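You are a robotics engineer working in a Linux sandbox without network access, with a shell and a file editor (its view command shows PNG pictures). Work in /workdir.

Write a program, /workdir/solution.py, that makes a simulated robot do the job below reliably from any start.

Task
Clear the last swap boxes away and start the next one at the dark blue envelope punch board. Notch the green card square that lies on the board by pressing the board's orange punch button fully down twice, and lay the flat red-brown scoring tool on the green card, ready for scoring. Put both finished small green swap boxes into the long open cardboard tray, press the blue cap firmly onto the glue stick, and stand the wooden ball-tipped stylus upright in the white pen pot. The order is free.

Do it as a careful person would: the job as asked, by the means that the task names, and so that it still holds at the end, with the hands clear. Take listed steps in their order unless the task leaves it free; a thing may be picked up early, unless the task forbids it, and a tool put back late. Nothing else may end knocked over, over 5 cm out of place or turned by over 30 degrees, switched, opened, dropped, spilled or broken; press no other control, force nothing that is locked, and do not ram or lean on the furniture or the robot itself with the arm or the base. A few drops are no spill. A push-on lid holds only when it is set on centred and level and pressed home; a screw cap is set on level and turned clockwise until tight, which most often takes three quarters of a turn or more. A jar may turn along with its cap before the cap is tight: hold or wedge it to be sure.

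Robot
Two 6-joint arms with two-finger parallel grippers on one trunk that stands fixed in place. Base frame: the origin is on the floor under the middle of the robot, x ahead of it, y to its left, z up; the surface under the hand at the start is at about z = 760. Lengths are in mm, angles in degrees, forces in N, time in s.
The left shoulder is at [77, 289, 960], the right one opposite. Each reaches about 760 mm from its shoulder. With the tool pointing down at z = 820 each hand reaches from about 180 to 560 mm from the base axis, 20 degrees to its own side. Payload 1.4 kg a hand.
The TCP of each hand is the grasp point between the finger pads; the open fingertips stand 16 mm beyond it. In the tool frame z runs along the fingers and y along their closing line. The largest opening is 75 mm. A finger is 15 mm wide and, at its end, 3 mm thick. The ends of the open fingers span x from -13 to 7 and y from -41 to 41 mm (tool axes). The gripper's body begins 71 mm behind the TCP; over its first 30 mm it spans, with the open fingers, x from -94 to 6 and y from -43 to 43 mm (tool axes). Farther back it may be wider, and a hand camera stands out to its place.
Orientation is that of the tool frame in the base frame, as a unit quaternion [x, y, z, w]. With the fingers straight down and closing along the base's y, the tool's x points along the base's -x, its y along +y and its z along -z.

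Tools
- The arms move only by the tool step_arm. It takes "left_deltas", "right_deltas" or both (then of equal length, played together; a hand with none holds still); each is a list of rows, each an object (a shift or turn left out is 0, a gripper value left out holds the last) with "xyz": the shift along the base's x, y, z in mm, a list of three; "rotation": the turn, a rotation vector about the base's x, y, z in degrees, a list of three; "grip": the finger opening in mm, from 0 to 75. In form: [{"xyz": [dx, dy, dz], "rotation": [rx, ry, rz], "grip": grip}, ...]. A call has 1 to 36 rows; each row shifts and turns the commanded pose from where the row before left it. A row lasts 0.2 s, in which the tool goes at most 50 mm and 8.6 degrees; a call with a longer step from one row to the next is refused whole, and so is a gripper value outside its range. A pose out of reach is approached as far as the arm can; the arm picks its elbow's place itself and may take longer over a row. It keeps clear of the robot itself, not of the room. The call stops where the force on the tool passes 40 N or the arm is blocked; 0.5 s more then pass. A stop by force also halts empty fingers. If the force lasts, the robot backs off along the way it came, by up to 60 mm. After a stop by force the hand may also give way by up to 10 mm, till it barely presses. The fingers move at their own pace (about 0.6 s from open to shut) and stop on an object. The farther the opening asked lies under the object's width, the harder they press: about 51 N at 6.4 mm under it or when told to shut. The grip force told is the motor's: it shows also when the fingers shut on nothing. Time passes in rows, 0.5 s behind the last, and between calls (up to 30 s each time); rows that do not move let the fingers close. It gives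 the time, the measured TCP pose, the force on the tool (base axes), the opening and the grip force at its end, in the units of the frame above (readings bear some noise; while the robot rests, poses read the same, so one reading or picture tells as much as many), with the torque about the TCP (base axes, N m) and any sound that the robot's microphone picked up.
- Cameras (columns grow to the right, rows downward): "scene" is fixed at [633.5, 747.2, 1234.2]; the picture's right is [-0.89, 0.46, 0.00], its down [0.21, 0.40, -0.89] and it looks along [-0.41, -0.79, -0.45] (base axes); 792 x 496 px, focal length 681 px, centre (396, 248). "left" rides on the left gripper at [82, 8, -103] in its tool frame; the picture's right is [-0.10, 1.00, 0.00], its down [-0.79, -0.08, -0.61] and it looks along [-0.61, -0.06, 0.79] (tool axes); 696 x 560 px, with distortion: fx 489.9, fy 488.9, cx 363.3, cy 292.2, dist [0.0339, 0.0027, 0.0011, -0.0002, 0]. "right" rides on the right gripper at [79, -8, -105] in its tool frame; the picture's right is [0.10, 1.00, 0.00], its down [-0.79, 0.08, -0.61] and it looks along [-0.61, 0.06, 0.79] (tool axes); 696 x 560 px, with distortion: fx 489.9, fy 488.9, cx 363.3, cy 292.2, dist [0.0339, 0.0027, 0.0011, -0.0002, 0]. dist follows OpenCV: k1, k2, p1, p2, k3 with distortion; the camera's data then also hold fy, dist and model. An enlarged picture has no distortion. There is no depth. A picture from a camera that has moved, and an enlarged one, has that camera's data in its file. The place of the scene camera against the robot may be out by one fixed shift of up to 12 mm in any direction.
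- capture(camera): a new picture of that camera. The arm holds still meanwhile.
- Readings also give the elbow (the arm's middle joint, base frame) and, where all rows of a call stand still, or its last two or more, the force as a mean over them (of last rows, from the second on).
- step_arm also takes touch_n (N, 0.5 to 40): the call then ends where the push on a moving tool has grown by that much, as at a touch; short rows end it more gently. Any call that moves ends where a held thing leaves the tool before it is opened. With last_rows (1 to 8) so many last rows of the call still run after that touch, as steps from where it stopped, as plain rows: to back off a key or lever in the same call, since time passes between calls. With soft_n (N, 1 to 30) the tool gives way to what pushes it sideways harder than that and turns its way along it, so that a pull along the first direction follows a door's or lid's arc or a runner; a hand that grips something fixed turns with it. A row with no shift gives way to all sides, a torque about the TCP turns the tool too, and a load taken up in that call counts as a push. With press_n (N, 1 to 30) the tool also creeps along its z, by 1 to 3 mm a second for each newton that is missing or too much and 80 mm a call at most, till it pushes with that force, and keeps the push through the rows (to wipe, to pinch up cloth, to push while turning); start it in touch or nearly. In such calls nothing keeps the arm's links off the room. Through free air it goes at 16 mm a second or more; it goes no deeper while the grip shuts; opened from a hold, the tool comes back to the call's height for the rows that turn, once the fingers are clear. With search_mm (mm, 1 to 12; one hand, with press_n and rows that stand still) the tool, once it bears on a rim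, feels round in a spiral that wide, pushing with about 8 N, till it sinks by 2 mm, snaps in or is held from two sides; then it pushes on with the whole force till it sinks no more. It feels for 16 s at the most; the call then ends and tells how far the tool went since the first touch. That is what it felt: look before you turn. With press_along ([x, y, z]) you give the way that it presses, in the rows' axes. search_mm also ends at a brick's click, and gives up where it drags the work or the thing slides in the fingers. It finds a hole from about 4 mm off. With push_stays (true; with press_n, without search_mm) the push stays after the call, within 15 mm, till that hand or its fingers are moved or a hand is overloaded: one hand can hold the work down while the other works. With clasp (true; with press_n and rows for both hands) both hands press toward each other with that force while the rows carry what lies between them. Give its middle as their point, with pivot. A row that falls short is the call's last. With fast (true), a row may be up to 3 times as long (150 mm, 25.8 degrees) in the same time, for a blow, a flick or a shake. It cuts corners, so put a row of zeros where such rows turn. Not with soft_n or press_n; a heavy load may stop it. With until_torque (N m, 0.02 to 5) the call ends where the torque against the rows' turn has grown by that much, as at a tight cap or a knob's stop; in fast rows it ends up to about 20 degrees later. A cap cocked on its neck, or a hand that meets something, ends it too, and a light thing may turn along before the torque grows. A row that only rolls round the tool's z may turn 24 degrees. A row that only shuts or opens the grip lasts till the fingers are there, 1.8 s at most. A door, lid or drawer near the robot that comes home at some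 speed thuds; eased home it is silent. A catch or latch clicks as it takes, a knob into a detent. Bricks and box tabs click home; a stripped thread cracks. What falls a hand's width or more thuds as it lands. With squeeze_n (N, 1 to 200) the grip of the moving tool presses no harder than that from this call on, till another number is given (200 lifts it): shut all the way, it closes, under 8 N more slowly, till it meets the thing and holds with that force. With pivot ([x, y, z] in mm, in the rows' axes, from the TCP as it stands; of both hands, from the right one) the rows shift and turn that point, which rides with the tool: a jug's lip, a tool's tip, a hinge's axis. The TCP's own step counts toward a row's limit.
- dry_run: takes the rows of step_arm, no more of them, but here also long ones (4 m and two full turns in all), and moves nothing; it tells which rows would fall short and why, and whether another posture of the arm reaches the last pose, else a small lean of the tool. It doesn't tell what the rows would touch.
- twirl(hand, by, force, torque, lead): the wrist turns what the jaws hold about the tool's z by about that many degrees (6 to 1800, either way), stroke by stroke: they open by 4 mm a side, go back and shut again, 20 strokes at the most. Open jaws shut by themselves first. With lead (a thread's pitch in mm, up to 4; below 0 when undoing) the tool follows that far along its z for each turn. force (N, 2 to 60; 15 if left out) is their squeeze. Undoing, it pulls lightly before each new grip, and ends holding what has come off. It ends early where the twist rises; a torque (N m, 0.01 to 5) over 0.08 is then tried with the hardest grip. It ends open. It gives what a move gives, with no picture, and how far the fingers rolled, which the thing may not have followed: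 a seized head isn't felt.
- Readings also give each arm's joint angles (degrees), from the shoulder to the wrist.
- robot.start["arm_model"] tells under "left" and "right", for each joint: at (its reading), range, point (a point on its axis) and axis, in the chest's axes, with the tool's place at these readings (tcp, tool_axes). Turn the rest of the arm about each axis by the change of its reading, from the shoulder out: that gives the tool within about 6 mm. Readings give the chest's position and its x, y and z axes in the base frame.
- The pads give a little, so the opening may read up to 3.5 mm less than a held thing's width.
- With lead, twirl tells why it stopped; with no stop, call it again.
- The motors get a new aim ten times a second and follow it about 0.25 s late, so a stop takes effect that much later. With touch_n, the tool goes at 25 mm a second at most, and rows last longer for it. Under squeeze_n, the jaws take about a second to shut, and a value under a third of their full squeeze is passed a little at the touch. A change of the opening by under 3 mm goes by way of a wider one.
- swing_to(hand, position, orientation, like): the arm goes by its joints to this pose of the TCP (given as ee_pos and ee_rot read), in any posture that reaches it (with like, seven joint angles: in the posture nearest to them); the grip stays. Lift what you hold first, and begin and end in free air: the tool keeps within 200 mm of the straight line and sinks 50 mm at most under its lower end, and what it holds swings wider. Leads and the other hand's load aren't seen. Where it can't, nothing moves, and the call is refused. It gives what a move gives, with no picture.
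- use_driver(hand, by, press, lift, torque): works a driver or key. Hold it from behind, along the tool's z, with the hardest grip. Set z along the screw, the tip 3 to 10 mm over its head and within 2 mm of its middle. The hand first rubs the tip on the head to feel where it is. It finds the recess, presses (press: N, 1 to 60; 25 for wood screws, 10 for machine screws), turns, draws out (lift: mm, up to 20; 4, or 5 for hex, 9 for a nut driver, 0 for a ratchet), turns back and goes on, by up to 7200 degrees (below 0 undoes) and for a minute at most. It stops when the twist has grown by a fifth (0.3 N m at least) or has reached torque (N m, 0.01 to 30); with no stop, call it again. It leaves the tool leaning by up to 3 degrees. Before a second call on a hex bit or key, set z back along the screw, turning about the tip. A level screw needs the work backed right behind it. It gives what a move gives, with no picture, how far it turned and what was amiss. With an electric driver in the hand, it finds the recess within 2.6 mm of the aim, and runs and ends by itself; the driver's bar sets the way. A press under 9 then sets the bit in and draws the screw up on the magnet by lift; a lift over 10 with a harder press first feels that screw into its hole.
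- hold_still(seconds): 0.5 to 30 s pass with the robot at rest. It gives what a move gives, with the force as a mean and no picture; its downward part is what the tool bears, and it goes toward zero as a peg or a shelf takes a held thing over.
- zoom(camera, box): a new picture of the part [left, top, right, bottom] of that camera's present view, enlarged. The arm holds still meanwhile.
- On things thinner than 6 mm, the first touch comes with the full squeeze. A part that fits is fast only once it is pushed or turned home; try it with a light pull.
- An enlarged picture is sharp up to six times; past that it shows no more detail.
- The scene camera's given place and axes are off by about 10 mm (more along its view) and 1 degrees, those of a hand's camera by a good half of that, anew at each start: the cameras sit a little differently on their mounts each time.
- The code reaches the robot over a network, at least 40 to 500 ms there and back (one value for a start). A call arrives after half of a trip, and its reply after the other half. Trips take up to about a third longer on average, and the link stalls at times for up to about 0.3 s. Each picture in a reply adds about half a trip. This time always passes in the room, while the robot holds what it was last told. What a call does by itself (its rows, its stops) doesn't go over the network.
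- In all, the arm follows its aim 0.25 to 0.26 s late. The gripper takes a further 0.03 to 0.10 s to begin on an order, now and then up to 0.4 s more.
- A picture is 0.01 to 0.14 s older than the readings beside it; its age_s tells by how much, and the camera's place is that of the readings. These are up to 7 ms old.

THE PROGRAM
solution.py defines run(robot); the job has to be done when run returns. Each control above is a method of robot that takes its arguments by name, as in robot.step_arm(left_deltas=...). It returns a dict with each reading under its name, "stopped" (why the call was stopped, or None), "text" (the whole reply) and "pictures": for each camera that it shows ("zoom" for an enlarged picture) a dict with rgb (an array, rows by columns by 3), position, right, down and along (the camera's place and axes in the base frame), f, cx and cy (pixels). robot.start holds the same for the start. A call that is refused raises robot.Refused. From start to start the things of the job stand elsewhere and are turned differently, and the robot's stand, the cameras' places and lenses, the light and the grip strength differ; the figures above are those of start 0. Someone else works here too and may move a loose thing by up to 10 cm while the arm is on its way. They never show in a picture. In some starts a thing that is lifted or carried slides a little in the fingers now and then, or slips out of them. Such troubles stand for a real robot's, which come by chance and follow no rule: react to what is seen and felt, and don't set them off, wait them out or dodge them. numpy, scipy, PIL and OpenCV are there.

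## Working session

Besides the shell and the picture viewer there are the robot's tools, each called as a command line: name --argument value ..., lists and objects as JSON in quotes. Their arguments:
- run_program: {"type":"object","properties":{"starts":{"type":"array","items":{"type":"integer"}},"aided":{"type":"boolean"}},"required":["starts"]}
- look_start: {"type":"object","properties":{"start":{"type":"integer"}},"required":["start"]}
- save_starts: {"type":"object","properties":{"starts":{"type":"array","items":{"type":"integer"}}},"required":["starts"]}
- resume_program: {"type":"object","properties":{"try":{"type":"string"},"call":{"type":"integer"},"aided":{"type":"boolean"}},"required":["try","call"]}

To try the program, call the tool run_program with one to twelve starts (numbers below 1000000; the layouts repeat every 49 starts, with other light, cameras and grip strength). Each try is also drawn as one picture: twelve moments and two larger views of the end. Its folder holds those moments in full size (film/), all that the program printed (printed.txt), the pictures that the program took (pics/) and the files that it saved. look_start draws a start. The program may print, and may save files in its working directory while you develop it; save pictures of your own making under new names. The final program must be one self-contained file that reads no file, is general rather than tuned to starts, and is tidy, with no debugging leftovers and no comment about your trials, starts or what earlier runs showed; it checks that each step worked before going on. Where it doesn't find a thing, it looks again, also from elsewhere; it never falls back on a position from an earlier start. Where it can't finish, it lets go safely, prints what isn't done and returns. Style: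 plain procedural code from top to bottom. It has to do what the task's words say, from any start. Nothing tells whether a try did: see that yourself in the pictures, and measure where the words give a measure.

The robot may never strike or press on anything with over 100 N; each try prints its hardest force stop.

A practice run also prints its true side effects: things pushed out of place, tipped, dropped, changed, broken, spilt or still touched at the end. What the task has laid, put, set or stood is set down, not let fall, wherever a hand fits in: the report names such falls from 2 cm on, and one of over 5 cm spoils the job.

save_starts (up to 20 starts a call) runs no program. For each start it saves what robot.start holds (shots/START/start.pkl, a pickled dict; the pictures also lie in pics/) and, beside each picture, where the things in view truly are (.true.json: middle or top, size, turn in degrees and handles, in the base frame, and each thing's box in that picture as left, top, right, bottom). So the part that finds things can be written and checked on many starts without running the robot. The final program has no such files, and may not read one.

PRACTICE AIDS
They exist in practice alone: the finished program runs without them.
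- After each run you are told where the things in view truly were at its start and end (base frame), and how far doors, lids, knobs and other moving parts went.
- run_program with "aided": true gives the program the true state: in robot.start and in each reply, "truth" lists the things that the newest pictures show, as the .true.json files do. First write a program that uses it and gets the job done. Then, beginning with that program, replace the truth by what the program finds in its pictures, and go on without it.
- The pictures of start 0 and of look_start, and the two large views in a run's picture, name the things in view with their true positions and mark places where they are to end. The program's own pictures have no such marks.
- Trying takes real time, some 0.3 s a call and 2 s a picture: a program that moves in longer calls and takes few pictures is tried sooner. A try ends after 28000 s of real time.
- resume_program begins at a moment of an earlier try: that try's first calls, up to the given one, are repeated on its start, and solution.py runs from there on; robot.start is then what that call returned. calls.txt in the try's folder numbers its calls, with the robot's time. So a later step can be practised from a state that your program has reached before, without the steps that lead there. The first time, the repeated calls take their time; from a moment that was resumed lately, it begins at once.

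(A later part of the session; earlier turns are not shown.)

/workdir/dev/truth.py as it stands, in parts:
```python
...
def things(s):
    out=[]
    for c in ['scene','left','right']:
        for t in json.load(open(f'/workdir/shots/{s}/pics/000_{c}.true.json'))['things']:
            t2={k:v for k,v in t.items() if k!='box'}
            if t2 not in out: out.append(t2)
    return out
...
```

```bash
cd /workdir; ls dev runs; wc -l dev/*.py; cat solution.py
```

```text
dev:
__pycache__
abs.pkl
aided.py
ba.py
ba2.py
ba_an.py
colours.py
core.py
fitmodel.py
lib.py
load.py
montage.py
pnp.py
t_abs.py
t_abs2.py
t_c2.py
t_cal.py
t_card.py
t_hand.py
t_kp.py
t_lev.py
t_tip.py
t_truth.py
t_truth2.py
truth.py

runs:
002_start1
004_start0
005_start2
006_start2
007_start11
007_start4
007_start5
007_start8
008_start34
009_start34
010_start34
011_start34
012_start34
013_start34
014_start34
015_start34
016_start34
   41 dev/aided.py
   75 dev/ba.py
   51 dev/ba2.py
   13 dev/ba_an.py
   28 dev/colours.py
  520 dev/core.py
   27 dev/fitmodel.py
   47 dev/lib.py
   22 dev/load.py
   17 dev/montage.py
   51 dev/pnp.py
   19 dev/t_abs.py
   11 dev/t_abs2.py
   13 dev/t_c2.py
    9 dev/t_cal.py
   26 dev/t_card.py
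   21 dev/t_hand.py
   10 dev/t_kp.py
   42 dev/t_lev.py
   16 dev/t_tip.py
   25 dev/t_truth.py
   12 dev/t_truth2.py
   19 dev/truth.py
 1115 total
import sys; sys.path.insert(0,'/workdir/dev')
from aided import *
def run(robot):
    job=begin(robot,'/workdir/runs/009_start34/state.pkl'); arm=job.arms['right']; T=job.things
    p=T['button'].place*[1,1,0]+812*UP; ax=attitude(45,10)
    swing(job,arm,p+50*UP,ax,grip=0); line(job,arm,p+20*UP,ax,rest=1); sink(job,arm,p); tell(job,arm,'button',p)
    push(job,arm,-8*UP)
    for f in (4,8,12,16,20,24,28,32,36):
        s=bear_down(job,arm,f,rows=3,rest=2); t=see(job,'right'); tell(job,arm,f,t['button'].t['now'] if 'button' in t else None)
        if s: break
    bear_down(job,arm,0,rest=2); tell(job,arm,'off'); line(job,arm,p+20*UP,ax,rest=1); sink(job,arm,p); tell(job,arm,'again')
    for f in (15,22,30):
        send(job,arm,[{}]*12,press_n=f,press_along=[0,0,-1]); t=see(job,'right'); tell(job,arm,f,t['button'].t['now'] if 'button' in t else None)
        print([l for l in job.now['text'].split('\n') if not l.startswith(('left','right_','chest','time'))],file=job.out)
    job.robot.save()
```

```bash
cd /workdir; cat dev/core.py
```

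```text
from types import SimpleNamespace

import cv2
import numpy as np
from scipy.optimize import least_squares
from scipy.spatial.transform import Rotation

TABLE = 760.0
CARD_TOP, CARD_SIDE = TABLE + 8.7, 104.35
HANDS = ("left", "right")
JOINTS = [0, 1, 3, 4, 5, 6]
UP = np.array([0.0, 0.0, 1.0])


class Trouble(Exception):
    """A step did not work."""


# ---------------------------------------------------------------- geometry

def turn(rotvec):
    return Rotation.from_rotvec(rotvec, degrees=True).as_matrix()


def rotvec(matrix):
    return Rotation.from_matrix(matrix).as_rotvec(degrees=True)


def heading(yaw):
    a = np.radians(yaw)
    return np.stack([np.cos(a), np.sin(a), 0 * a], -1)


def bearing(vector):
    return np.degrees(np.arctan2(vector[..., 1], vector[..., 0]))


def wrap(angle, period=360.0):
    return (angle + period / 2) % period - period / 2


def attitude(yaw, tilt):
    """Tool axes with a level closing line, the fingers leaning by tilt from straight down toward yaw."""
    yaw, tilt = np.broadcast_arrays(yaw, tilt)
    return Rotation.from_euler("ZY", np.stack([yaw, 180.0 - tilt], -1), degrees=True).as_matrix()


def apply(matrix, vector):
    return np.einsum("...ij,...j->...i", matrix, vector)


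# ---------------------------------------------------------------- arm model

def make_arm(start, hand):
    model, chest = start["arm_model"][hand], np.array(start["chest position"])
    axes = np.array(model["axis"])[JOINTS]
    arm = SimpleNamespace(
        hand=hand, zero=np.array(model["at"])[JOINTS], limits=np.array(model["range"])[JOINTS],
        points=np.array(model["point"])[JOINTS] + chest, axes=axes / np.linalg.norm(axes, axis=1)[:, None],
        tcp=np.array(model["tcp"]) + chest, tool=Rotation.from_matrix(np.array(model["tool_axes"]).T).as_matrix(),
        offsets=np.zeros(6), mount=np.zeros(6), foot=np.zeros(6), slack=np.zeros(6), lead=np.zeros(6), load=0.0)
    place, axes = read_pose(start, hand)
    picture = start["pictures"][hand]
    arm.eye = axes.T @ (picture["position"] - place)
    arm.eye_axes = axes.T @ picture_axes(picture)
    return arm


SAG = np.array([0, 0.0008, 0.0015, 0.006, 0.006, 0])
BACKLASH = np.array([0.15, 0, 0, 0.05, 0.05, 0.04])
STIFFNESS = np.array([80.0, 80.0, 80.0, 10.0, 10.0, 10.0])
FRICTION = np.array([0.17, 0.74, 0.27, 0.45, 0.33, 0.4]) + BACKLASH


def forward(arm, q):
    """TCP, tool axes, joint points and joint axes for joint angles q (one set or many)."""
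    rot, shift, points, axes = np.broadcast_to(np.eye(3), q.shape[:-1] + (3, 3)), 0.0, [], []
    for j in range(6):
        points.append(rot @ arm.points[j] + shift)
        axes.append(rot @ arm.axes[j])
        rot = rot @ turn((q[..., j:j + 1] - arm.zero[j]) * arm.axes[j])
        shift = points[j] - rot @ arm.points[j]
    return rot @ arm.tcp + shift, rot @ arm.tool, np.stack(points, -2), np.stack(axes, -2)


def inverse(arm, place, axes, seed=None):
    """Joint angles for tool poses, and how far they fall short."""
    if seed is None:
        out = bearing(place - apply(axes, np.array([44.0, 0, 167])) - arm.points[0])
        roll = wrap(bearing(axes[..., 1]) - 90 - out)
        sign = arm.axes[0][2]
        seed = np.stack(np.broadcast_arrays(sign * out, 30.0, 80.0, 50.0, 90.0, -sign * roll), -1)
    q = np.clip(seed, *arm.limits.T)
    for _ in range(16):
        tcp, tool, points, pivots = forward(arm, q)
        miss = np.concatenate([place - tcp, 3 * rotvec(axes @ np.swapaxes(tool, -1, -2))], -1)
        rate = np.concatenate([np.radians(np.cross(pivots, tcp[..., None, :] - points)), 3 * pivots], -1)
        step = np.linalg.solve(rate @ np.swapaxes(rate, -1, -2) + 0.01 * np.eye(6), apply(rate, miss)[..., None])[..., 0]
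        q = np.clip(q + step / np.maximum(1, np.abs(step).max(-1, keepdims=True) / 20), *arm.limits.T)
    return q, np.linalg.norm(miss, axis=-1)


def joint_errors(arm, q):
    """True minus read joint angles: the calibrated offsets and the wrist's sag under the hand."""
    tcp, tool, points, axes = forward(arm, q)
    lever = np.cross((tcp + apply(tool, np.array([-40.0, 0, -110])))[..., None, :] - points, -UP)
    return arm.offsets + SAG * (lever * axes).sum(-1)


def read_pose(readings, hand):
    return np.array(readings[hand + "_ee_pos"]), Rotation.from_quat(readings[hand + "_ee_rot"]).as_matrix()


def read_joints(readings, hand):
    return np.array(readings[hand + "_joint angles"])[JOINTS]


def corrected(arm, q, slack, place, axes):
    """Where a frame that rides on the hand, read at this place with these axes, truly is."""
    read_tcp, read_tool = forward(arm, q)[:2]
    tcp, tool = forward(arm, q - slack + joint_errors(arm, q))[:2]
    change, lean = tool @ np.swapaxes(read_tool, -1, -2), turn(arm.foot[3:])
    return arm.points[0] + arm.foot[:3] + (tcp + apply(change, place - read_tcp) - arm.points[0]) @ lean.T, lean @ change @ axes


def true_pose(arm, q):
    return corrected(arm, q, 0.0, *forward(arm, q)[:2])


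def hand_pose(job, arm):
    return corrected(arm, read_joints(job.now, arm.hand), arm.slack, *read_pose(job.now, arm.hand))


def joints_now(job, arm):
    return inverse(arm, *read_pose(job.now, arm.hand), read_joints(job.now, arm.hand))[0] - arm.slack


def joints_for(arm, place, axes, seed=None):
    """Readings at which the hand is truly at this pose, and how far that falls short."""
    lean = turn(arm.foot[3:])
    place, axes = arm.points[0] + (place - arm.points[0] - arm.foot[:3]) @ lean, lean.T @ axes
    q = inverse(arm, place, axes, seed)[0]
    errors = joint_errors(arm, q)
    shifted = SimpleNamespace(**{**vars(arm), "limits": arm.limits + arm.offsets[:, None]})
    q, short = inverse(shifted, place, axes, q)
    return q - errors, short


# ---------------------------------------------------------------- room for the hand

BODY = np.array([(x, y, -88, 25) for x in (-14, -44, -74) for y in (-24, 24)]
                + [(-44, 0, -135, 40), (-44, 0, -190, 55), (25, 0, -120, 12), (55, 0, -118, 14), (88, 0, -114, 30)], float)
FINGER_BALLS = np.array([(-3, 2, 7, 6), (-4, 3, -7, 9), (-9, 5, -25, 13), (-5, 8, -46, 13), (-28, 8, -46, 16),
                         (-5, 12, -62, 13), (-35, 12, -62, 13), (-66, 12, -62, 14)], float)
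POSTS = {"pot": (42, 104), "stick": (14, 88), "cap": (14, 33), "box": (30, 24), "button": (26, 34), "card": (90, 14)}


def obstacles(job, skip):
    """The known things as upright cylinders: x, y, radius, top."""
    posts = [(60.0, y, 55.0, 1010.0) for y in (-300.0, 300.0)]
    for name, thing in job.things.items():
        kind = name.split()[-1]
        if kind in POSTS and name not in skip:
            posts.append((*thing.place[:2], POSTS[kind][0], TABLE + POSTS[kind][1]))
        if kind == "tray":
            posts += [(x, y, 2.0, TABLE + 28) for x, y, _ in placed(outline(197, 127, 10.0), thing)]
    return np.array(posts)


def outline(length, width, step):
    """Points round a level rectangle."""
    corners = np.array([(1, 1, 0), (-1, 1, 0), (-1, -1, 0), (1, -1, 0), (1, 1, 0)]) * [length / 2, width / 2, 0]
    return np.vstack([np.linspace(a, b, int(np.linalg.norm(b - a) / step), endpoint=False) for a, b in zip(corners, corners[1:])])


def placed(points, thing):
    return thing.place + points @ turn(thing.yaw * UP).T


def clearance(job, places, axes, opening, skip=(), load=0.0):
    """How far the hand, with a load of that radius, stays from the table, the stand and the known things."""
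    fingers = FINGER_BALLS + [0, opening / 2, 0, 0]
    balls = np.vstack([BODY, fingers, fingers * [1, -1, 1, 1], [0, 0, 10, load]])
    middles = places[:, None] + np.einsum("nij,bj->nbi", axes, balls[:, :3])
    posts = obstacles(job, skip)
    aside = np.linalg.norm(middles[:, :, None, :2] - posts[:, :2], axis=-1) - posts[:, 2]
    above = middles[:, :, None, 2] - posts[:, 3]
    gaps = (np.hypot(np.maximum(aside, 0), np.maximum(above, 0)) + np.minimum(np.maximum(aside, above), 0)).min(-1)
    stand = np.linalg.norm(np.maximum(np.abs(middles) - [140, 410, TABLE + 100], 0), axis=-1)
    room = np.minimum(gaps, stand) - balls[:, 3]
    return np.minimum(room.min(1), (middles[:, :len(BODY), 2] - BODY[:, 3] - TABLE - 5).min(1))


def choose(job, arm, poses, liking, opening, skip=()):
    """Of many ways to do a step, each a row of the poses, the one with most room and best liked: index, score."""
    room = np.full(len(liking), 14.0)
    for places, axes in poses:
        live = np.flatnonzero(room > 1)
        if len(live):
            room[live] = np.minimum(room[live], clearance(job, places[live], axes[live], opening, skip))
            live = np.flatnonzero(room > 1)
        if len(live):
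            q, short = joints_for(arm, places[live], axes[live])
            spare = np.minimum(q - arm.limits[:, 0] - [0, 0, 36, 0, 10, 0], arm.limits[:, 1] - q - [0, 0, 8, 0, 10, 0]).min(1)
            room[live] = np.minimum(room[live], np.where(short < 0.5, 1.5 * spare, -1))
    score = np.where(room > 1, room + liking, -np.inf)
    return score.argmax(), score.max()


def combinations(*values):
    return [grid.ravel() for grid in np.meshgrid(*values)]


# ---------------------------------------------------------------- moving

def send(job, arm, rows, **options):
    before = read_joints(job.now, arm.hand)
    job.now = job.robot.step_arm(**{arm.hand + "_deltas": rows}, **options)
    arm.slack = np.clip(arm.slack + read_joints(job.now, arm.hand) - before, -BACKLASH, BACKLASH)
    return job.now["stopped"]


def drive(job, arm, aims, grip=None, rest=0, **options):
    """Command a list of joint angles, and keep track of how far the command leads the arm."""
    places, axes = forward(arm, np.vstack([joints_now(job, arm) + arm.lead, aims]))[:2]
    rows = []
    for shift, spin in zip(np.diff(places, axis=0), rotvec(axes[1:] @ np.swapaxes(axes[:-1], 1, 2))):
        parts = int(max(np.linalg.norm(shift) / 45, np.linalg.norm(spin) / 8)) + 1
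        rows += [{"xyz": (shift / parts).tolist(), "rotation": (spin / parts).tolist()} for _ in range(parts)]
    if grip is not None:
        rows[0]["grip"] = float(grip)
    rows += [{}] * rest
    for first in range(0, len(rows), 36):
        stopped = send(job, arm, rows[first:first + 36], **options)
        if stopped or "commanded pose is now" in job.now["text"]:
            arm.lead = np.zeros(6)
            return stopped or "fell short"
    arm.lead = aims[-1] - joints_now(job, arm)
    return None


def follow(job, arm, path, **options):
    """Drive through a list of joint readings, leading the command by what friction holds back."""
    lags = [np.clip(arm.lead, -FRICTION, FRICTION)]
    for step in np.diff(np.vstack([joints_now(job, arm), path]), axis=0):
        lags.append(np.clip(lags[-1] + 2 * step, -FRICTION, FRICTION))
    return drive(job, arm, path + lags[1:], **options)


def push(job, arm, shift, pace=5.0, **options):
    """Shift the commanded pose, whether or not the hand can follow."""
    aim = joints_now(job, arm) + arm.lead
    place, axes = forward(arm, aim)[:2]
    count = int(np.linalg.norm(shift) / pace) + 1
    places = place + np.arange(1, count + 1)[:, None] / count * shift
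    return drive(job, arm, inverse(arm, places, np.tile(axes, (count, 1, 1)), np.tile(aim, (count, 1)))[0], **options)


def bear_down(job, arm, force, rows=5, **options):
    """Command the joints as far beyond where they stand as a straight downward force takes."""
    q = joints_now(job, arm)
    tcp, _, points, axes = forward(arm, q)
    lead = np.degrees(np.cross(axes, tcp - points) @ (-force * UP) / 1000 / STIFFNESS)
    return drive(job, arm, q + np.linspace(arm.lead, lead, rows + 1)[1:], **options)


def set_grip(job, arm, opening, **options):
    aim = joints_now(job, arm) + arm.lead
    send(job, arm, [{"grip": float(opening)}, {}], **options)
    arm.lead = aim - joints_now(job, arm)
    return job.now[arm.hand + "_opening"]


def eased(count):
    """Shares of a way for count rows, with a gentle start and end."""
    speed = np.minimum(1, np.minimum(np.arange(1, count + 1), np.arange(count, 0, -1)) / 2.5)
    return np.cumsum(speed)[:, None] / speed.sum()


def row_count(length, pace):
    return int(np.ceil(length / pace + 1.6)) if length > 0.4 * pace else 1


def paced(arm, path, pace=32.0):
    """A path of joint readings, cut into rows of a length that the arm can follow."""
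    places, axes = forward(arm, path)[:2]
    steps = np.maximum(np.linalg.norm(np.diff(places, axis=0), axis=1),
                       5 * np.linalg.norm(rotvec(axes[1:] @ np.swapaxes(axes[:-1], 1, 2)), axis=1))
    way = np.r_[0, np.cumsum(steps + 1e-6)]
    shares = eased(row_count(way[-1], pace))[:, 0]
    return np.column_stack([np.interp(shares * way[-1], way, angles) for angles in path.T])


def swing(job, arm, place, axes, **options):
    """Go to a true pose by the joints, in an arc that is high enough to clear what stands on the table."""
    end, short = joints_for(arm, place, axes)
    if short > 2:
        raise Trouble("out of reach")
    start, share = joints_now(job, arm), np.linspace(0, 1, 41)[:, None]
    best, most = None, -np.inf
    for rise in (0, 4, 8, 14, 22, 32):
        arc = np.minimum(1, 5 * np.minimum(share, 1 - share))
        along = share if rise < 8 else np.clip(1.25 * share - 0.125, 0, 1)
        path = np.clip(start + along * (end - start) - arc * [0, rise, 0.3 * rise, -rise, 0, 0], *arm.limits.T)
        room = clearance(job, *true_pose(arm, path), job.now[arm.hand + "_opening"], load=arm.load)
        spare = (room - np.minimum(25 * arc[:, 0], 0.8 * min(room[0], room[-1]) + 25 * arc[:, 0] - 5)).min()
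        if spare > most:
            best, most = path, spare
        if spare >= 0:
            break
    return follow(job, arm, paced(arm, best), **options)


def line(job, arm, place, axes=None, pace=20.0, **options):
    """Go to a true pose in a straight line."""
    here, now = hand_pose(job, arm)
    spin = np.zeros(3) if axes is None else rotvec(axes @ now.T)
    share = eased(row_count(max(np.linalg.norm(place - here), 5 * np.linalg.norm(spin)), pace))
    seed = np.tile(read_joints(job.now, arm.hand), (len(share), 1))
    path = joints_for(arm, here + share * (place - here), turn(share * spin) @ now, seed)[0]
    return follow(job, arm, path, **options)


def sink(job, arm, place, step=4.0):
    """Go down to a true place in short steps, each of which makes up for what the last one strayed."""
    for _ in range(30):
        miss = place - hand_pose(job, arm)[0]
        if miss[2] > -1.5:
            break
        before = joints_now(job, arm)
        across = np.cross(UP, heading(bearing(place - arm.points[0])))
        wanted = miss @ across / np.linalg.norm((place - arm.points[0])[:2]) * 57.3 * arm.axes[0][2]
        slack = np.sign(wanted) * FRICTION[0] - np.clip(arm.lead[0], -FRICTION[0], FRICTION[0]) if abs(wanted) > 0.07 else 0.0
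        extra = 0.6 * np.radians(slack) * arm.axes[0][2] * np.linalg.norm((place - arm.points[0])[:2]) * across
        stopped = push(job, arm, np.r_[0.7 * miss[:2], max(miss[2], -step)] + extra, rest=1)
        if stopped:
            raise Trouble("the hand met something on its way down")
    return np.linalg.norm(miss[:2])


# ---------------------------------------------------------------- pictures

def picture_axes(picture):
    return Rotation.from_matrix(np.column_stack([picture["right"], picture["down"], picture["along"]])).as_matrix()


def make_view(picture, arm, readings):
    """A picture without lens distortion, with its colours as logarithmic ratios."""
    lens = np.array([[picture["f"], 0, picture["cx"]], [0, picture.get("fy", picture["f"]), picture["cy"]], [0, 0, 1]])
    rgb = np.ascontiguousarray(picture["rgb"])
    if picture.get("dist") is not None:
        rgb = cv2.undistort(rgb, lens, np.array(picture["dist"], float))
    logs = np.log(cv2.GaussianBlur(rgb.astype(np.float32), (0, 0), 0.8) + 4)
    view = SimpleNamespace(rgb=rgb, lens=lens, light=logs[..., 1], red=logs[..., 0] - logs[..., 1],
                           blue=logs[..., 2] - logs[..., 1], arm=arm,
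                           read=(np.array(picture["position"], float), picture_axes(picture)))
    view.place, view.axes = view.read
    view.free = np.pad(np.ones(np.subtract(rgb.shape[:2], 8), np.uint8), 4)
    if arm:
        view.q, view.slack = read_joints(readings, arm.hand), arm.slack
        view.opening = readings[arm.hand + "_opening"]
        locate_view(view)
    return view


FINGER = [np.array(part, float) for part in (
    [(4, -1, 19), (4, 4, 19), (-9, -1, 19), (-9, 4, 19), (8, -1, -8), (8, 8, -8), (-16, -1, -8), (-16, 8, -8)],
    [(8, -1, -8), (8, 8, -8), (-16, -1, -8), (-16, 8, -8), (9, -1, -72), (9, 26, -52), (9, 29, -72), (-50, -1, -72)])]
RAIL = np.array([(x, y, z) for x in (-94, 9) for y in (-75, 75) for z in (-64, -100)], float)


def hand_pixels(view, points, mount):
    """Where points given in the tool frame show in that hand's camera."""
    arm = view.arm
    eye = SimpleNamespace(lens=view.lens, place=arm.eye + arm.eye_axes @ mount[:3], axes=arm.eye_axes @ turn(mount[3:]))
    return project(eye, points)


def locate_view(view):
    """Give a hand camera's view its true place, and mark what the gripper hides."""
    place, axes = corrected(view.arm, view.q, view.slack, *view.read)
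    view.place, view.axes = place + axes @ view.arm.mount[:3], axes @ turn(view.arm.mount[3:])
    view.free = np.pad(np.ones(np.subtract(view.rgb.shape[:2], 12), np.uint8), 6)
    for part in [(part + [0, view.opening / 2, 0]) * [1, side, 1] for part in FINGER for side in (-1, 1)] + [RAIL]:
        pixels = np.clip(hand_pixels(view, part, view.arm.mount), -2e4, 2e4).astype(np.int32)
        cv2.fillConvexPoly(view.free, cv2.convexHull(pixels), 0)


def snap(job, arm):
    return make_view(job.robot.capture(camera=arm.hand)["pictures"][arm.hand], arm, job.now)


def project(view, points):
    seen = (points - view.place) @ view.axes @ view.lens.T
    return seen[..., :2] / np.maximum(seen[..., 2:], 1e-3)


def on_level(view, pixels, z):
    """Where the rays through these pixels meet the level z."""
    rays = np.concatenate([pixels, np.ones_like(pixels[..., :1])], -1) @ np.linalg.inv(view.lens).T @ view.axes.T
    return view.place + rays * (z - view.place[2]) / np.minimum(rays[..., 2:], -1e-3)


def looking_at(arm, target, axes, distance, lift=18.0):
    """The TCP from which the hand camera sees target, lift degrees above its picture's middle."""
    ray = arm.eye_axes @ [0, -np.sin(np.radians(lift)), np.cos(np.radians(lift))]
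    return target - apply(axes, arm.eye + distance * ray)


def blobs(mask, least=30):
    """The outlines of a mask's patches."""
    found = cv2.findContours(mask.astype(np.uint8), cv2.RETR_EXTERNAL, cv2.CHAIN_APPROX_NONE)[0]
    return [outline[:, 0] for outline in found if cv2.contourArea(outline) >= least]


def in_the_clear(view, pixels, margin=3):
    clear = cv2.erode(view.free, np.ones((2 * margin + 1,) * 2, np.uint8))
    return clear[pixels[:, 1], pixels[:, 0]] > 0


# ---------------------------------------------------------------- calibration

def card_corners(view):
    """The pixels of the green card's four corners, or None."""
    best, most = None, 4500.0
    for outline in blobs((view.red < -0.4) & (view.blue < 0.12) & (view.free > 0), 400):
        area = cv2.contourArea(on_level(view, outline * 1.0, CARD_TOP)[:, :2].astype(np.float32))
        if most < area < 17000:
            best, most = outline, area
    if best is None:
        return None
    outward = np.roll(best, -4, 0) - np.roll(best, 4, 0)
    outward = outward[:, ::-1] * [-1, 1] / np.maximum(1, np.linalg.norm(outward, axis=1))[:, None]
    across = (best[:, None] + outward[:, None] * np.linspace(-5, 5, 41)[:, None]).astype(np.float32)
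    rgb = cv2.remap(view.rgb.astype(np.float32), across, None, cv2.INTER_LINEAR, borderMode=cv2.BORDER_REPLICATE)
    green = rgb[..., 1] - rgb[..., 0]
    inside, outside = green[:, :6].mean(1), green[:, -6:].mean(1)
    share = ((green - outside[:, None]) / np.maximum(inside - outside, 1)[:, None]).clip(0, 1).mean(1)
    on_board = rgb[:, -6:, 2].mean(1) > rgb[:, -6:, 1].mean(1)
    edge = (best + outward * (10.25 * share[:, None] - 5.125))[on_board & in_the_clear(view, best, 5)]
    if len(edge) < 100:
        return None
    flat = on_level(view, edge, CARD_TOP)
    run = flat[8:] - flat[:-8]
    yaw = bearing(heading(4 * bearing(run[np.linalg.norm(run, axis=1) < 15])).sum(0)) / 4
    lines = []
    for normal in heading(yaw + np.arange(0, 360, 90)):
        out, along = flat[4:-4] @ normal, flat[4:-4] @ np.cross(UP, normal)
        side = (out > out.max() - 9) & (np.abs(run @ normal) < 0.3 * np.linalg.norm(run, axis=1))
        if side.sum() < 20 or np.ptp(along[side]) < 35:
            return None
        dx, dy, x, y = cv2.fitLine(edge[4:-4][side].astype(np.float32), cv2.DIST_HUBER, 0.5, 0.01, 0.001).ravel()
        lines.append(np.cross([x, y, 1.0], [x + dx, y + dy, 1.0]))
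    corners = np.cross(lines, np.roll(lines, 1, 0))
    corners = corners[:, :2] / corners[:, 2:]
    flat = on_level(view, corners, CARD_TOP)
    sides = np.linalg.norm(flat - np.roll(flat, 1, 0), axis=1)
    return corners if np.abs(np.log(sides / CARD_SIDE)).max() < 0.25 else None


def card_pose(view, corners):
    flat = on_level(view, corners, CARD_TOP)
    return flat.mean(0), bearing(heading(4 * bearing(flat - np.roll(flat, 1, 0))).sum(0)) / 4


SPREAD = np.array([0.001, 0.4, 0.5, 3.0, 3.0, 3.5, 3.5, 3.5, 3.5, 0.35, 0.35, 0.35, 4.0, 1.0, 3.0, 0.15, 0.2, 0.3])
SIDE_SPREAD = 0.3
SHIFT_SIGMA, SHAPE_SIGMA = 0.5, 0.2


def set_errors(arm, x):
    """Joint offsets, camera mount and foot pose; the foot takes up the wrist's offsets, as the TCP reads about true."""
    side = np.sign(arm.points[0][1])
    arm.offsets, arm.mount = x[:6], x[6:12]
    arm.foot = x[12:] + [3.7 * x[3], 0, -4.0, 0.22 * side, -0.8, -0.3 * side * x[4]]


def calibrate(sightings):
    """Fit the arms' joint offsets, camera mounts and feet to every picture of the card."""
    arms = [seen[0][0].arm for seen in sightings]
    spread = np.r_[np.tile(SPREAD, len(arms)), 30, 30, 20, SIDE_SPREAD]
    middles, yaws = zip(*[card_pose(*one) for seen in sightings for one in seen])
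    guess = np.r_[np.median(middles, 0)[:2], bearing(heading(4 * np.array(yaws)).sum(0)) / 4, CARD_SIDE]

    def misses(x):
        card_x, card_y, yaw, side = guess + (x * spread)[-4:]
        out = []
        for arm, own, seen in zip(arms, (x * spread)[:-4].reshape(len(arms), -1), sightings):
            set_errors(arm, own)
            views, corners = zip(*seen)
            places, axes = corrected(arm, *map(np.array, zip(*[(view.q, view.slack, *view.read) for view in views])))
            flat = np.array([on_level(SimpleNamespace(lens=views[0].lens, place=place + rot @ own[6:9],
                                                      axes=rot @ turn(own[9:12])), pixels, CARD_TOP)
                             for place, rot, pixels in zip(places, axes, corners)])
            local = ((flat - [card_x, card_y, 0]) @ turn(yaw * UP))[..., :2]
            miss = local - np.sign(local - local.mean(1, keepdims=True)) * side / 2
            shift = miss.mean(1, keepdims=True)
            out += [(shift / SHIFT_SIGMA).ravel(), ((miss - shift) / SHAPE_SIGMA).ravel()]
        return np.concatenate(out)

    x = np.zeros(len(spread))
    for scale in (30.0, 2.0):
        x = least_squares(lambda x: np.r_[np.arcsinh(misses(x) / scale) * scale, x], x, max_nfev=25).x
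    return guess + (x * spread)[-4:], np.sqrt(np.mean(misses(x) ** 2))


def card_stations(arm, card, count=8):
    """Hand poses that see the card and differ as much as can be in their joint angles."""
    yaw, tilt, height = [a.ravel() for a in np.meshgrid(np.arange(-100, 101, 20.0), np.arange(-20, 41, 10.0), [900.0, 950.0, 1000.0])]
    axes = attitude(bearing(card - arm.points[0]) + yaw, tilt)
    near, far = looking_at(arm, card, axes, 0, 9.0), looking_at(arm, card, axes, 1, 9.0)
    distance = (height - near[:, 2]) / (far - near)[:, 2]
    places = near + distance[:, None] * (far - near)
    q, short = joints_for(arm, places, axes)
    room = np.minimum(q - arm.limits[:, 0], arm.limits[:, 1] - q).min(1)
    good = np.flatnonzero((short < 0.5) & (room > 6) & (distance > 0) & (distance < 400) & (places[:, 0] > 190) & (np.abs(q[:, 4] - 90) < 45))
    chosen = [good[np.argmin(distance[good])]]
    while len(chosen) < count:
        chosen.append(good[np.argmax(np.linalg.norm(q[good, None] - q[chosen], axis=2).min(1))])
    return [(places[i], axes[i]) for i in sorted(chosen, key=lambda i: q[i, 5])]
```

```bash
cd /workdir; cat dev/aided.py dev/lib.py dev/load.py dev/truth.py dev/montage.py
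```

```text
import sys,pickle,os
from core import *
from lib import Log
np.set_printoptions(precision=1,suppress=True,linewidth=200)
NAMES={'orange punch button':'button','cardboard tray':'tray','glue stick':'stick','glue stick cap':'cap','scoring tool':'tool','ball stylus':'stylus','pen pot':'pot','card square':'card','swap box':'box'}
def truths(r):
    T={}
    for t in sorted((t for t in r['truth'] if 'centre' in t),key=lambda t:-t['centre'][1]):
        if t['name'] not in NAMES or (t['name']=='card square' and t['centre'][2]<766): continue
        n=NAMES[t['name']]
        if n=='box': n='second box' if 'first box' in T else 'first box'
        T[n]=SimpleNamespace(place=np.array(t['centre']),yaw=t.get('yaw',0),t=t)
    return T
park={'left':np.array([260,400,980.]),'right':np.array([260,-400,980.])}
def home(job,arm,**k): swing(job,arm,park[arm.hand],attitude(20 if arm.hand=='left' else -20,0),**k)
def begin(robot,state=None):
    rb=Log(robot); job=SimpleNamespace(robot=rb,now=rb.start)
    job.out=open('out.txt','w',buffering=1)
    if state:
        job.arms,job.things,job.shift=pickle.load(open(state,'rb'))
        for a in job.arms.values(): a.lead=getattr(a,'lag',None) if not hasattr(a,'lead') else a.lead
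        return job
    A=job.arms={h:make_arm(rb.start,h) for h in HANDS}; job.things=truths(rb.start)
    c=job.things['card'].place*[1,1,0]+CARD_TOP*UP
    home(job,A['left']); S=[]
    for h in ('right','left'):
        arm=A[h]; seen=[]
        for p,ax in card_stations(arm,c):
            s=swing(job,arm,p,ax,rest=1); v=snap(job,arm); k=card_corners(v)
            if k is not None: seen.append((v,k))
        S.append(seen); home(job,arm)
    card,res=calibrate(S); print(card,res,[len(s) for s in S],[(a.offsets,a.mount,a.foot) for a in A.values()],file=job.out)
    job.shift=np.r_[card[:2]-c[:2],0]
    for t in job.things.values(): t.place=t.place+job.shift
    pickle.dump((job.arms,job.things,job.shift),open('state.pkl','wb')); print('calls',len(rb.log)-1,file=job.out)
    return job
def tell(job,arm,*more):
    p,R=hand_pose(job,arm); n=job.now; h=arm.hand
    snd=[l for l in n['text'].split('\n') if 'sound' in l or 'heard' in l]
    print(*more,p,'tilt %.1f'%np.degrees(np.arccos(-R[2,2])),'F',np.array(n.get(h+'_mean force',n[h+'_wrist_force'])),'o',n[h+'_opening'],n['stopped'] or '',*snd,file=job.out)
def see(job,cam): return truths(job.robot.capture(camera=cam))
import numpy as np, pickle, os
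from scipy.spatial.transform import Rotation as R
np.set_printoptions(precision=2,suppress=True,linewidth=200)
DOWN=np.diag([-1.,1,-1])
def tool_rot(yaw,tilt=0,roll=0):
    return R.from_euler('ZYX',[yaw,-tilt,roll],degrees=True).as_matrix()@DOWN
class Log:
    def __init__(s,robot):
        s.r=robot; s.start=robot.start; s.last=robot.start; s.log=[('start',{},robot.start)]; s.Refused=robot.Refused
    def __getattr__(s,n):
        def f(**k):
            r=getattr(s.r,n)(**k); s.log.append((n,k,r))
            if 'time' in r: s.last=r
            else: r['readings']={a:b for a,b in s.last.items() if a not in('pictures','truth','arm_model')}
            return r
        return f
    def save(s): pickle.dump(s.log,open('log.pkl','wb'))
def pose(r,h): return np.array(r[h+'_ee_pos']),R.from_quat(r[h+'_ee_rot']).as_matrix()
def rows(dp,rv,step=30,turn=6,grip=None):
    n=int(max(1,np.ceil(np.linalg.norm(dp)/step),np.ceil(np.linalg.norm(rv)/turn)))
    out=[{'xyz':list(map(float,np.array(dp)/n)),'rotation':list(map(float,np.array(rv)/n))} for i in range(n)]
    if grip is not None: out[0]['grip']=grip
    return out
def move(rb,h,p,Rt=None,grip=None,step=30,hold=1,**k):
    p0,R0=pose(rb.last,h)
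    rv=np.zeros(3) if Rt is None else R.from_matrix(Rt@R0.T).as_rotvec(degrees=True)
    return rb.step_arm(**{h+'_deltas':rows(np.array(p)-p0,rv,step,grip=grip)+[{}]*hold},**k)
J=[0,1,3,4,5,6]
def fk(m,q,chest=np.array([0,0,960.]),full=False):
    T=np.eye(3); t=np.zeros(3); pts=[]; ax=[]
    for j in J:
        a=np.array(m['axis'][j]); a=a/np.linalg.norm(a); c=np.array(m['point'][j])
        pts.append(T@c+t+chest); ax.append(T@a)
        Q=R.from_rotvec(a*(q[j]-m['at'][j]),degrees=True).as_matrix()
        t=t+T@(c-Q@c); T=T@Q
    Rt=T@R.from_matrix(np.array(m['tool_axes']).T).as_matrix()
    p=T@np.array(m['tcp'])+t+chest
    return (p,Rt,np.array(pts),np.array(ax)) if full else (p,Rt)
def ik(m,p,Rt,q0):
    q=np.array(q0,float)
    for i in range(30):
        p0,R0,pts,ax=fk(m,q,full=True)
        e=np.r_[p-p0,R.from_matrix(Rt@R0.T).as_rotvec()*200]
        if np.linalg.norm(e)<1e-3: break
        Jm=np.vstack([np.cross(ax,p0-pts).T,ax.T*200])
        q[J]+=np.clip(np.degrees(np.linalg.solve(Jm.T@Jm+np.eye(6),Jm.T@e)),-20,20)
    return q
import sys; sys.path.insert(0,'/workdir/dev')
import core, pickle, glob
from core import *
np.set_printoptions(precision=2,suppress=True,linewidth=200)
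def load(run):
    L=pickle.load(open(run+'/log.pkl','rb')); st=L[0][2]
    A={h:make_arm(st,h) for h in HANDS}; V=[]; last=st
    for i,(n,k,r) in enumerate(L):
        if 'time' in r:
            for h in HANDS: A[h].slack=np.clip(A[h].slack+read_joints(r,h)-read_joints(last,h),-BACKLASH,BACKLASH)
            last=r
        for c in r['pictures']:
            h=k['camera'] if c=='zoom' else c
            if h in HANDS: v=make_view(r['pictures'][c],A[h],last); v.rd=last; v.call=i; v.zoom=c=='zoom'; v.truth=r.get('truth'); V.append(v)
    return L,A,V
def calibrated(run,most=8):
    L,A,V=load(run)
    S=[[(v,e) for v in V if v.arm.hand==h and v.opening>73 and not v.zoom for e in [card_corners(v)] if e is not None][:most] for h in HANDS]
    S=[s for s in S if s]
    card,res=calibrate(S)
    for v in V: locate_view(v)
    return L,A,V,card,res,S
import json,glob,pickle,numpy as np
def things(s):
    out=[]
    for c in ['scene','left','right']:
        for t in json.load(open(f'/workdir/shots/{s}/pics/000_{c}.true.json'))['things']:
            t2={k:v for k,v in t.items() if k!='box'}
            if t2 not in out: out.append(t2)
    return out
if __name__=='__main__':
  from collections import defaultdict
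  D=defaultdict(list)
  for s in range(39):
    for t in things(s):
        if 'centre' in t: D[t['name']].append((s,t))
  for n,l in D.items():
    print(n,len(l))
    if n in ('swap box','glue stick','glue stick cap','scoring tool','ball stylus','pen pot','envelope punch board','cardboard tray','orange punch button'):
        print('   ', ' | '.join(f"{s}:{int(t['centre'][0])},{int(t['centre'][1])},{int(t['centre'][2])} {int(t.get('yaw',0))}" for s,t in l))
        print('   sizes', set(tuple(t.get('size',[])) for s,t in l))
import sys, cv2, numpy as np
def montage(files, out, cols=3, scale=0.66, labels=None):
    ims=[]
    for i,f in enumerate(files):
        im=cv2.imread(f) if isinstance(f,str) else f
        im=cv2.resize(im,None,fx=scale,fy=scale,interpolation=cv2.INTER_AREA if scale<1 else cv2.INTER_CUBIC)
        lab=labels[i] if labels else (f[-28:] if isinstance(f,str) else str(i))
        cv2.putText(im,lab,(3,14),cv2.FONT_HERSHEY_SIMPLEX,0.45,(0,255,255),1)
        ims.append(im)
    h=max(i.shape[0] for i in ims); w=max(i.shape[1] for i in ims)
    rows=(len(ims)+cols-1)//cols
    M=np.zeros((rows*h,cols*w,3),np.uint8)
    for i,im in enumerate(ims):
        M[i//cols*h:i//cols*h+im.shape[0], i%cols*w:i%cols*w+im.shape[1]]=im
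    cv2.imwrite(out,M)
if __name__=='__main__':
    montage(sys.argv[4:],sys.argv[1],int(sys.argv[2]),float(sys.argv[3]))
```

View /workdir/start0/pics/000_scene.png

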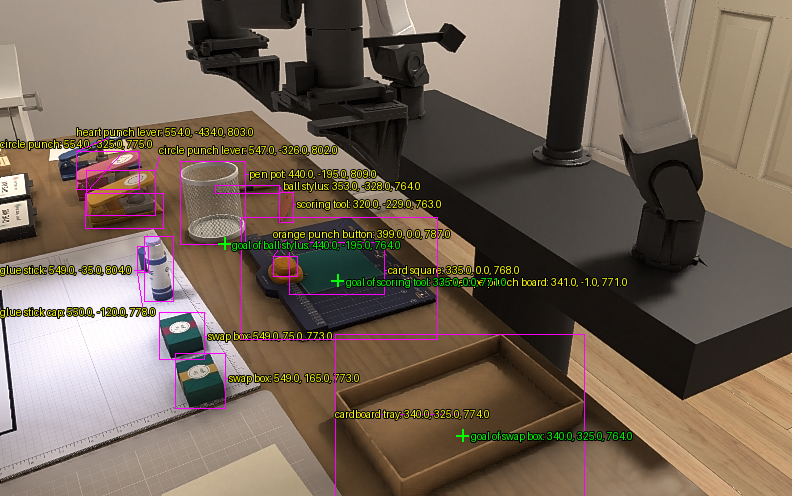

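```bash
cd /workdir; cat runs/016_start34/out.txt; ls runs/016_start34 runs/016_start34/pics; cat start0/pics/000_scene.true.json 2>/dev/null | head -5; python3 -c "
import sys; sys.path.insert(0,'dev')
from truth import *
for t in things(34): print(t)
"
```

```text
button [396.1  50.  812. ] [395.2  47.7 810. ] tilt 9.7 F [3.8 4.2 0.5] o 0.0 
4 -0.0 [397.   49.7 807.1] tilt 10.0 F [-2.1 -2.3  1.9] o 0.0 
8 0.4 [396.6  49.1 805.5] tilt 9.7 F [-5.  -5.8  5.5] o 0.0 
12 0.6 [396.3  49.8 804.3] tilt 9.2 F [-0.1 -0.4 10.3] o 0.0 
16 0.7 [395.9  49.9 803.3] tilt 8.7 F [-0.3 -0.4 14.7] o 0.0 
20 0.8 [396.1  49.7 801.9] tilt 8.3 F [-1.6 -1.6 18.6] o 0.0 
24 0.9 [395.8  49.8 800.5] tilt 7.5 F [-1.2 -0.  22. ] o 0.0 
28 1.1 [395.1  48.9 797.9] tilt 6.8 F [ 1.3  2.2 26.8] o 0.0 
32 0.0 [397.5  51.2 806.5] tilt 7.4 F [-0.9 -0.8 28.9] o 0.0 stopped in row 5 (right hand): the arm was blocked (hand on something outside); the commanded pose is now the measured one
off [397.5  51.3 806.6] tilt 7.4 F [-2.3 -2.7  3.8] o 0.0 
again [395.7  49.8 810.4] tilt 9.1 F [ 2.3  2.4 -0.5] o 0.0 
15 0.7 [397.3  51.7 804.3] tilt 10.0 F [ 4.   3.8 10.8] o 0.0 
["right joints allow a turn about the tool's z of: [120.0, -120.0]", 'stops so far: 1']
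22 0.9 [397.1  52.  802.1] tilt 10.1 F [ 1.9  1.7 19.6] o 0.0 
["right joints allow a turn about the tool's z of: [120.0, -120.0]", 'stops so far: 1']
30 1.1 [397.1  51.8 800. ] tilt 10.1 F [-2.1 -2.7 26.4] o 0.0 
["right joints allow a turn about the tool's z of: [120.0, -120.0]", 'stops so far: 1']
runs/016_start34:
calls.txt
film
film.png
log.pkl
out.txt
pics
printed.txt
solution.py

runs/016_start34/pics:
058_right.json
058_right.png
061_right.json
061_right.png
063_right.json
063_right.png
066_right.json
066_right.png
068_right.json
068_right.png
070_right.json
070_right.png
073_right.json
073_right.png
075_right.json
075_right.png
085_right.json
085_right.png
087_right.json
087_right.png
090_right.json
090_right.png
{'name': 'orange punch button', 'centre': [399.0, 50.0, 787.0], 'moves': 'slides', 'axis': [0.0, 0.0, -1.0], 'now': -0.0, 'shut_open': [0.0, 8.0]}
{'name': 'swap box', 'centre': [549.0, 215.0, 773.0], 'size': [54.0, 36.0, 19.0], 'yaw': -90.0, 'tilt': 0, 'foot_top_z': [764.0, 783.0]}
{'name': 'cardboard tray', 'top': [296.0, 332.0, 764.0], 'size': [194.0, 124.0], 'yaw': -174.0}
{'name': 'swap box', 'centre': [549.0, 125.0, 773.0], 'size': [54.0, 36.0, 19.0], 'yaw': -90.0, 'tilt': 0, 'foot_top_z': [764.0, 783.0]}
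{'name': 'glue stick', 'centre': [549.0, 15.0, 804.0], 'size': [24.0, 24.0, 81.0], 'yaw': -90.0, 'tilt': 0, 'foot_top_z': [764.0, 845.0]}
{'name': 'scoring tool', 'centre': [213.0, -185.0, 763.0], 'size': [114.0, 18.0, 6.0], 'yaw': -96.0, 'tilt': 0, 'foot_top_z': [760.0, 766.0]}
{'name': 'card square', 'centre': [335.0, 50.0, 768.0], 'corners': [[388.0, -3.0, 769.0], [388.0, 102.0, 769.0], [283.0, 102.0, 769.0], [283.0, -3.0, 769.0]], 'top_z': 769.0}
{'name': 'ball stylus', 'centre': [444.0, -280.0, 764.0], 'size': [108.0, 9.0, 9.0], 'yaw': 44.0, 'tilt': 0, 'foot_top_z': [760.0, 769.0]}
{'name': 'pen pot', 'top': [362.0, -179.0, 764.0], 'size': [55.0, 55.0], 'yaw': -97.0}
{'name': 'pen pot', 'centre': [362.0, -179.0, 809.0], 'size': [80.0, 80.0, 98.0], 'yaw': -97.0, 'tilt': 0, 'foot_top_z': [760.0, 858.0]}
{'name': 'envelope punch board', 'centre': [341.0, 49.0, 771.0], 'size': [268.0, 186.0, 22.0], 'yaw': -90.0, 'tilt': 0, 'foot_top_z': [760.0, 782.0]}
{'name': 'cardboard tray', 'centre': [296.0, 332.0, 774.0], 'size': [200.0, 130.0, 28.0], 'yaw': -174.0, 'tilt': 0, 'foot_top_z': [760.0, 788.0]}
{'name': 'glue stick cap', 'centre': [550.0, -70.0, 778.0], 'size': [26.0, 25.0, 28.0], 'yaw': -90.0, 'tilt': 0, 'foot_top_z': [764.0, 792.0]}
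{'name': 'circle punch lever', 'centre': [547.0, -276.0, 802.0], 'moves': 'turns', 'axis': [0.07, -1.0, 0.0], 'pivot': [596.0, -272.0, 786.0], 'now': -0.0, 'shut_open': [0.0, 7.0]}
{'name': 'circle punch', 'centre': [553.0, -275.0, 775.0], 'size': [50.0, 107.0, 31.0], 'yaw': -86.0, 'tilt': 0, 'foot_top_z': [760.0, 791.0]}
{'name': 'heart punch lever', 'centre': [554.0, -385.0, 803.0], 'moves': 'turns', 'axis': [-0.09, -1.0, 0.0], 'pivot': [601.0, -389.0, 786.0], 'now': -0.0, 'shut_open': [0.0, 7.0]}
```

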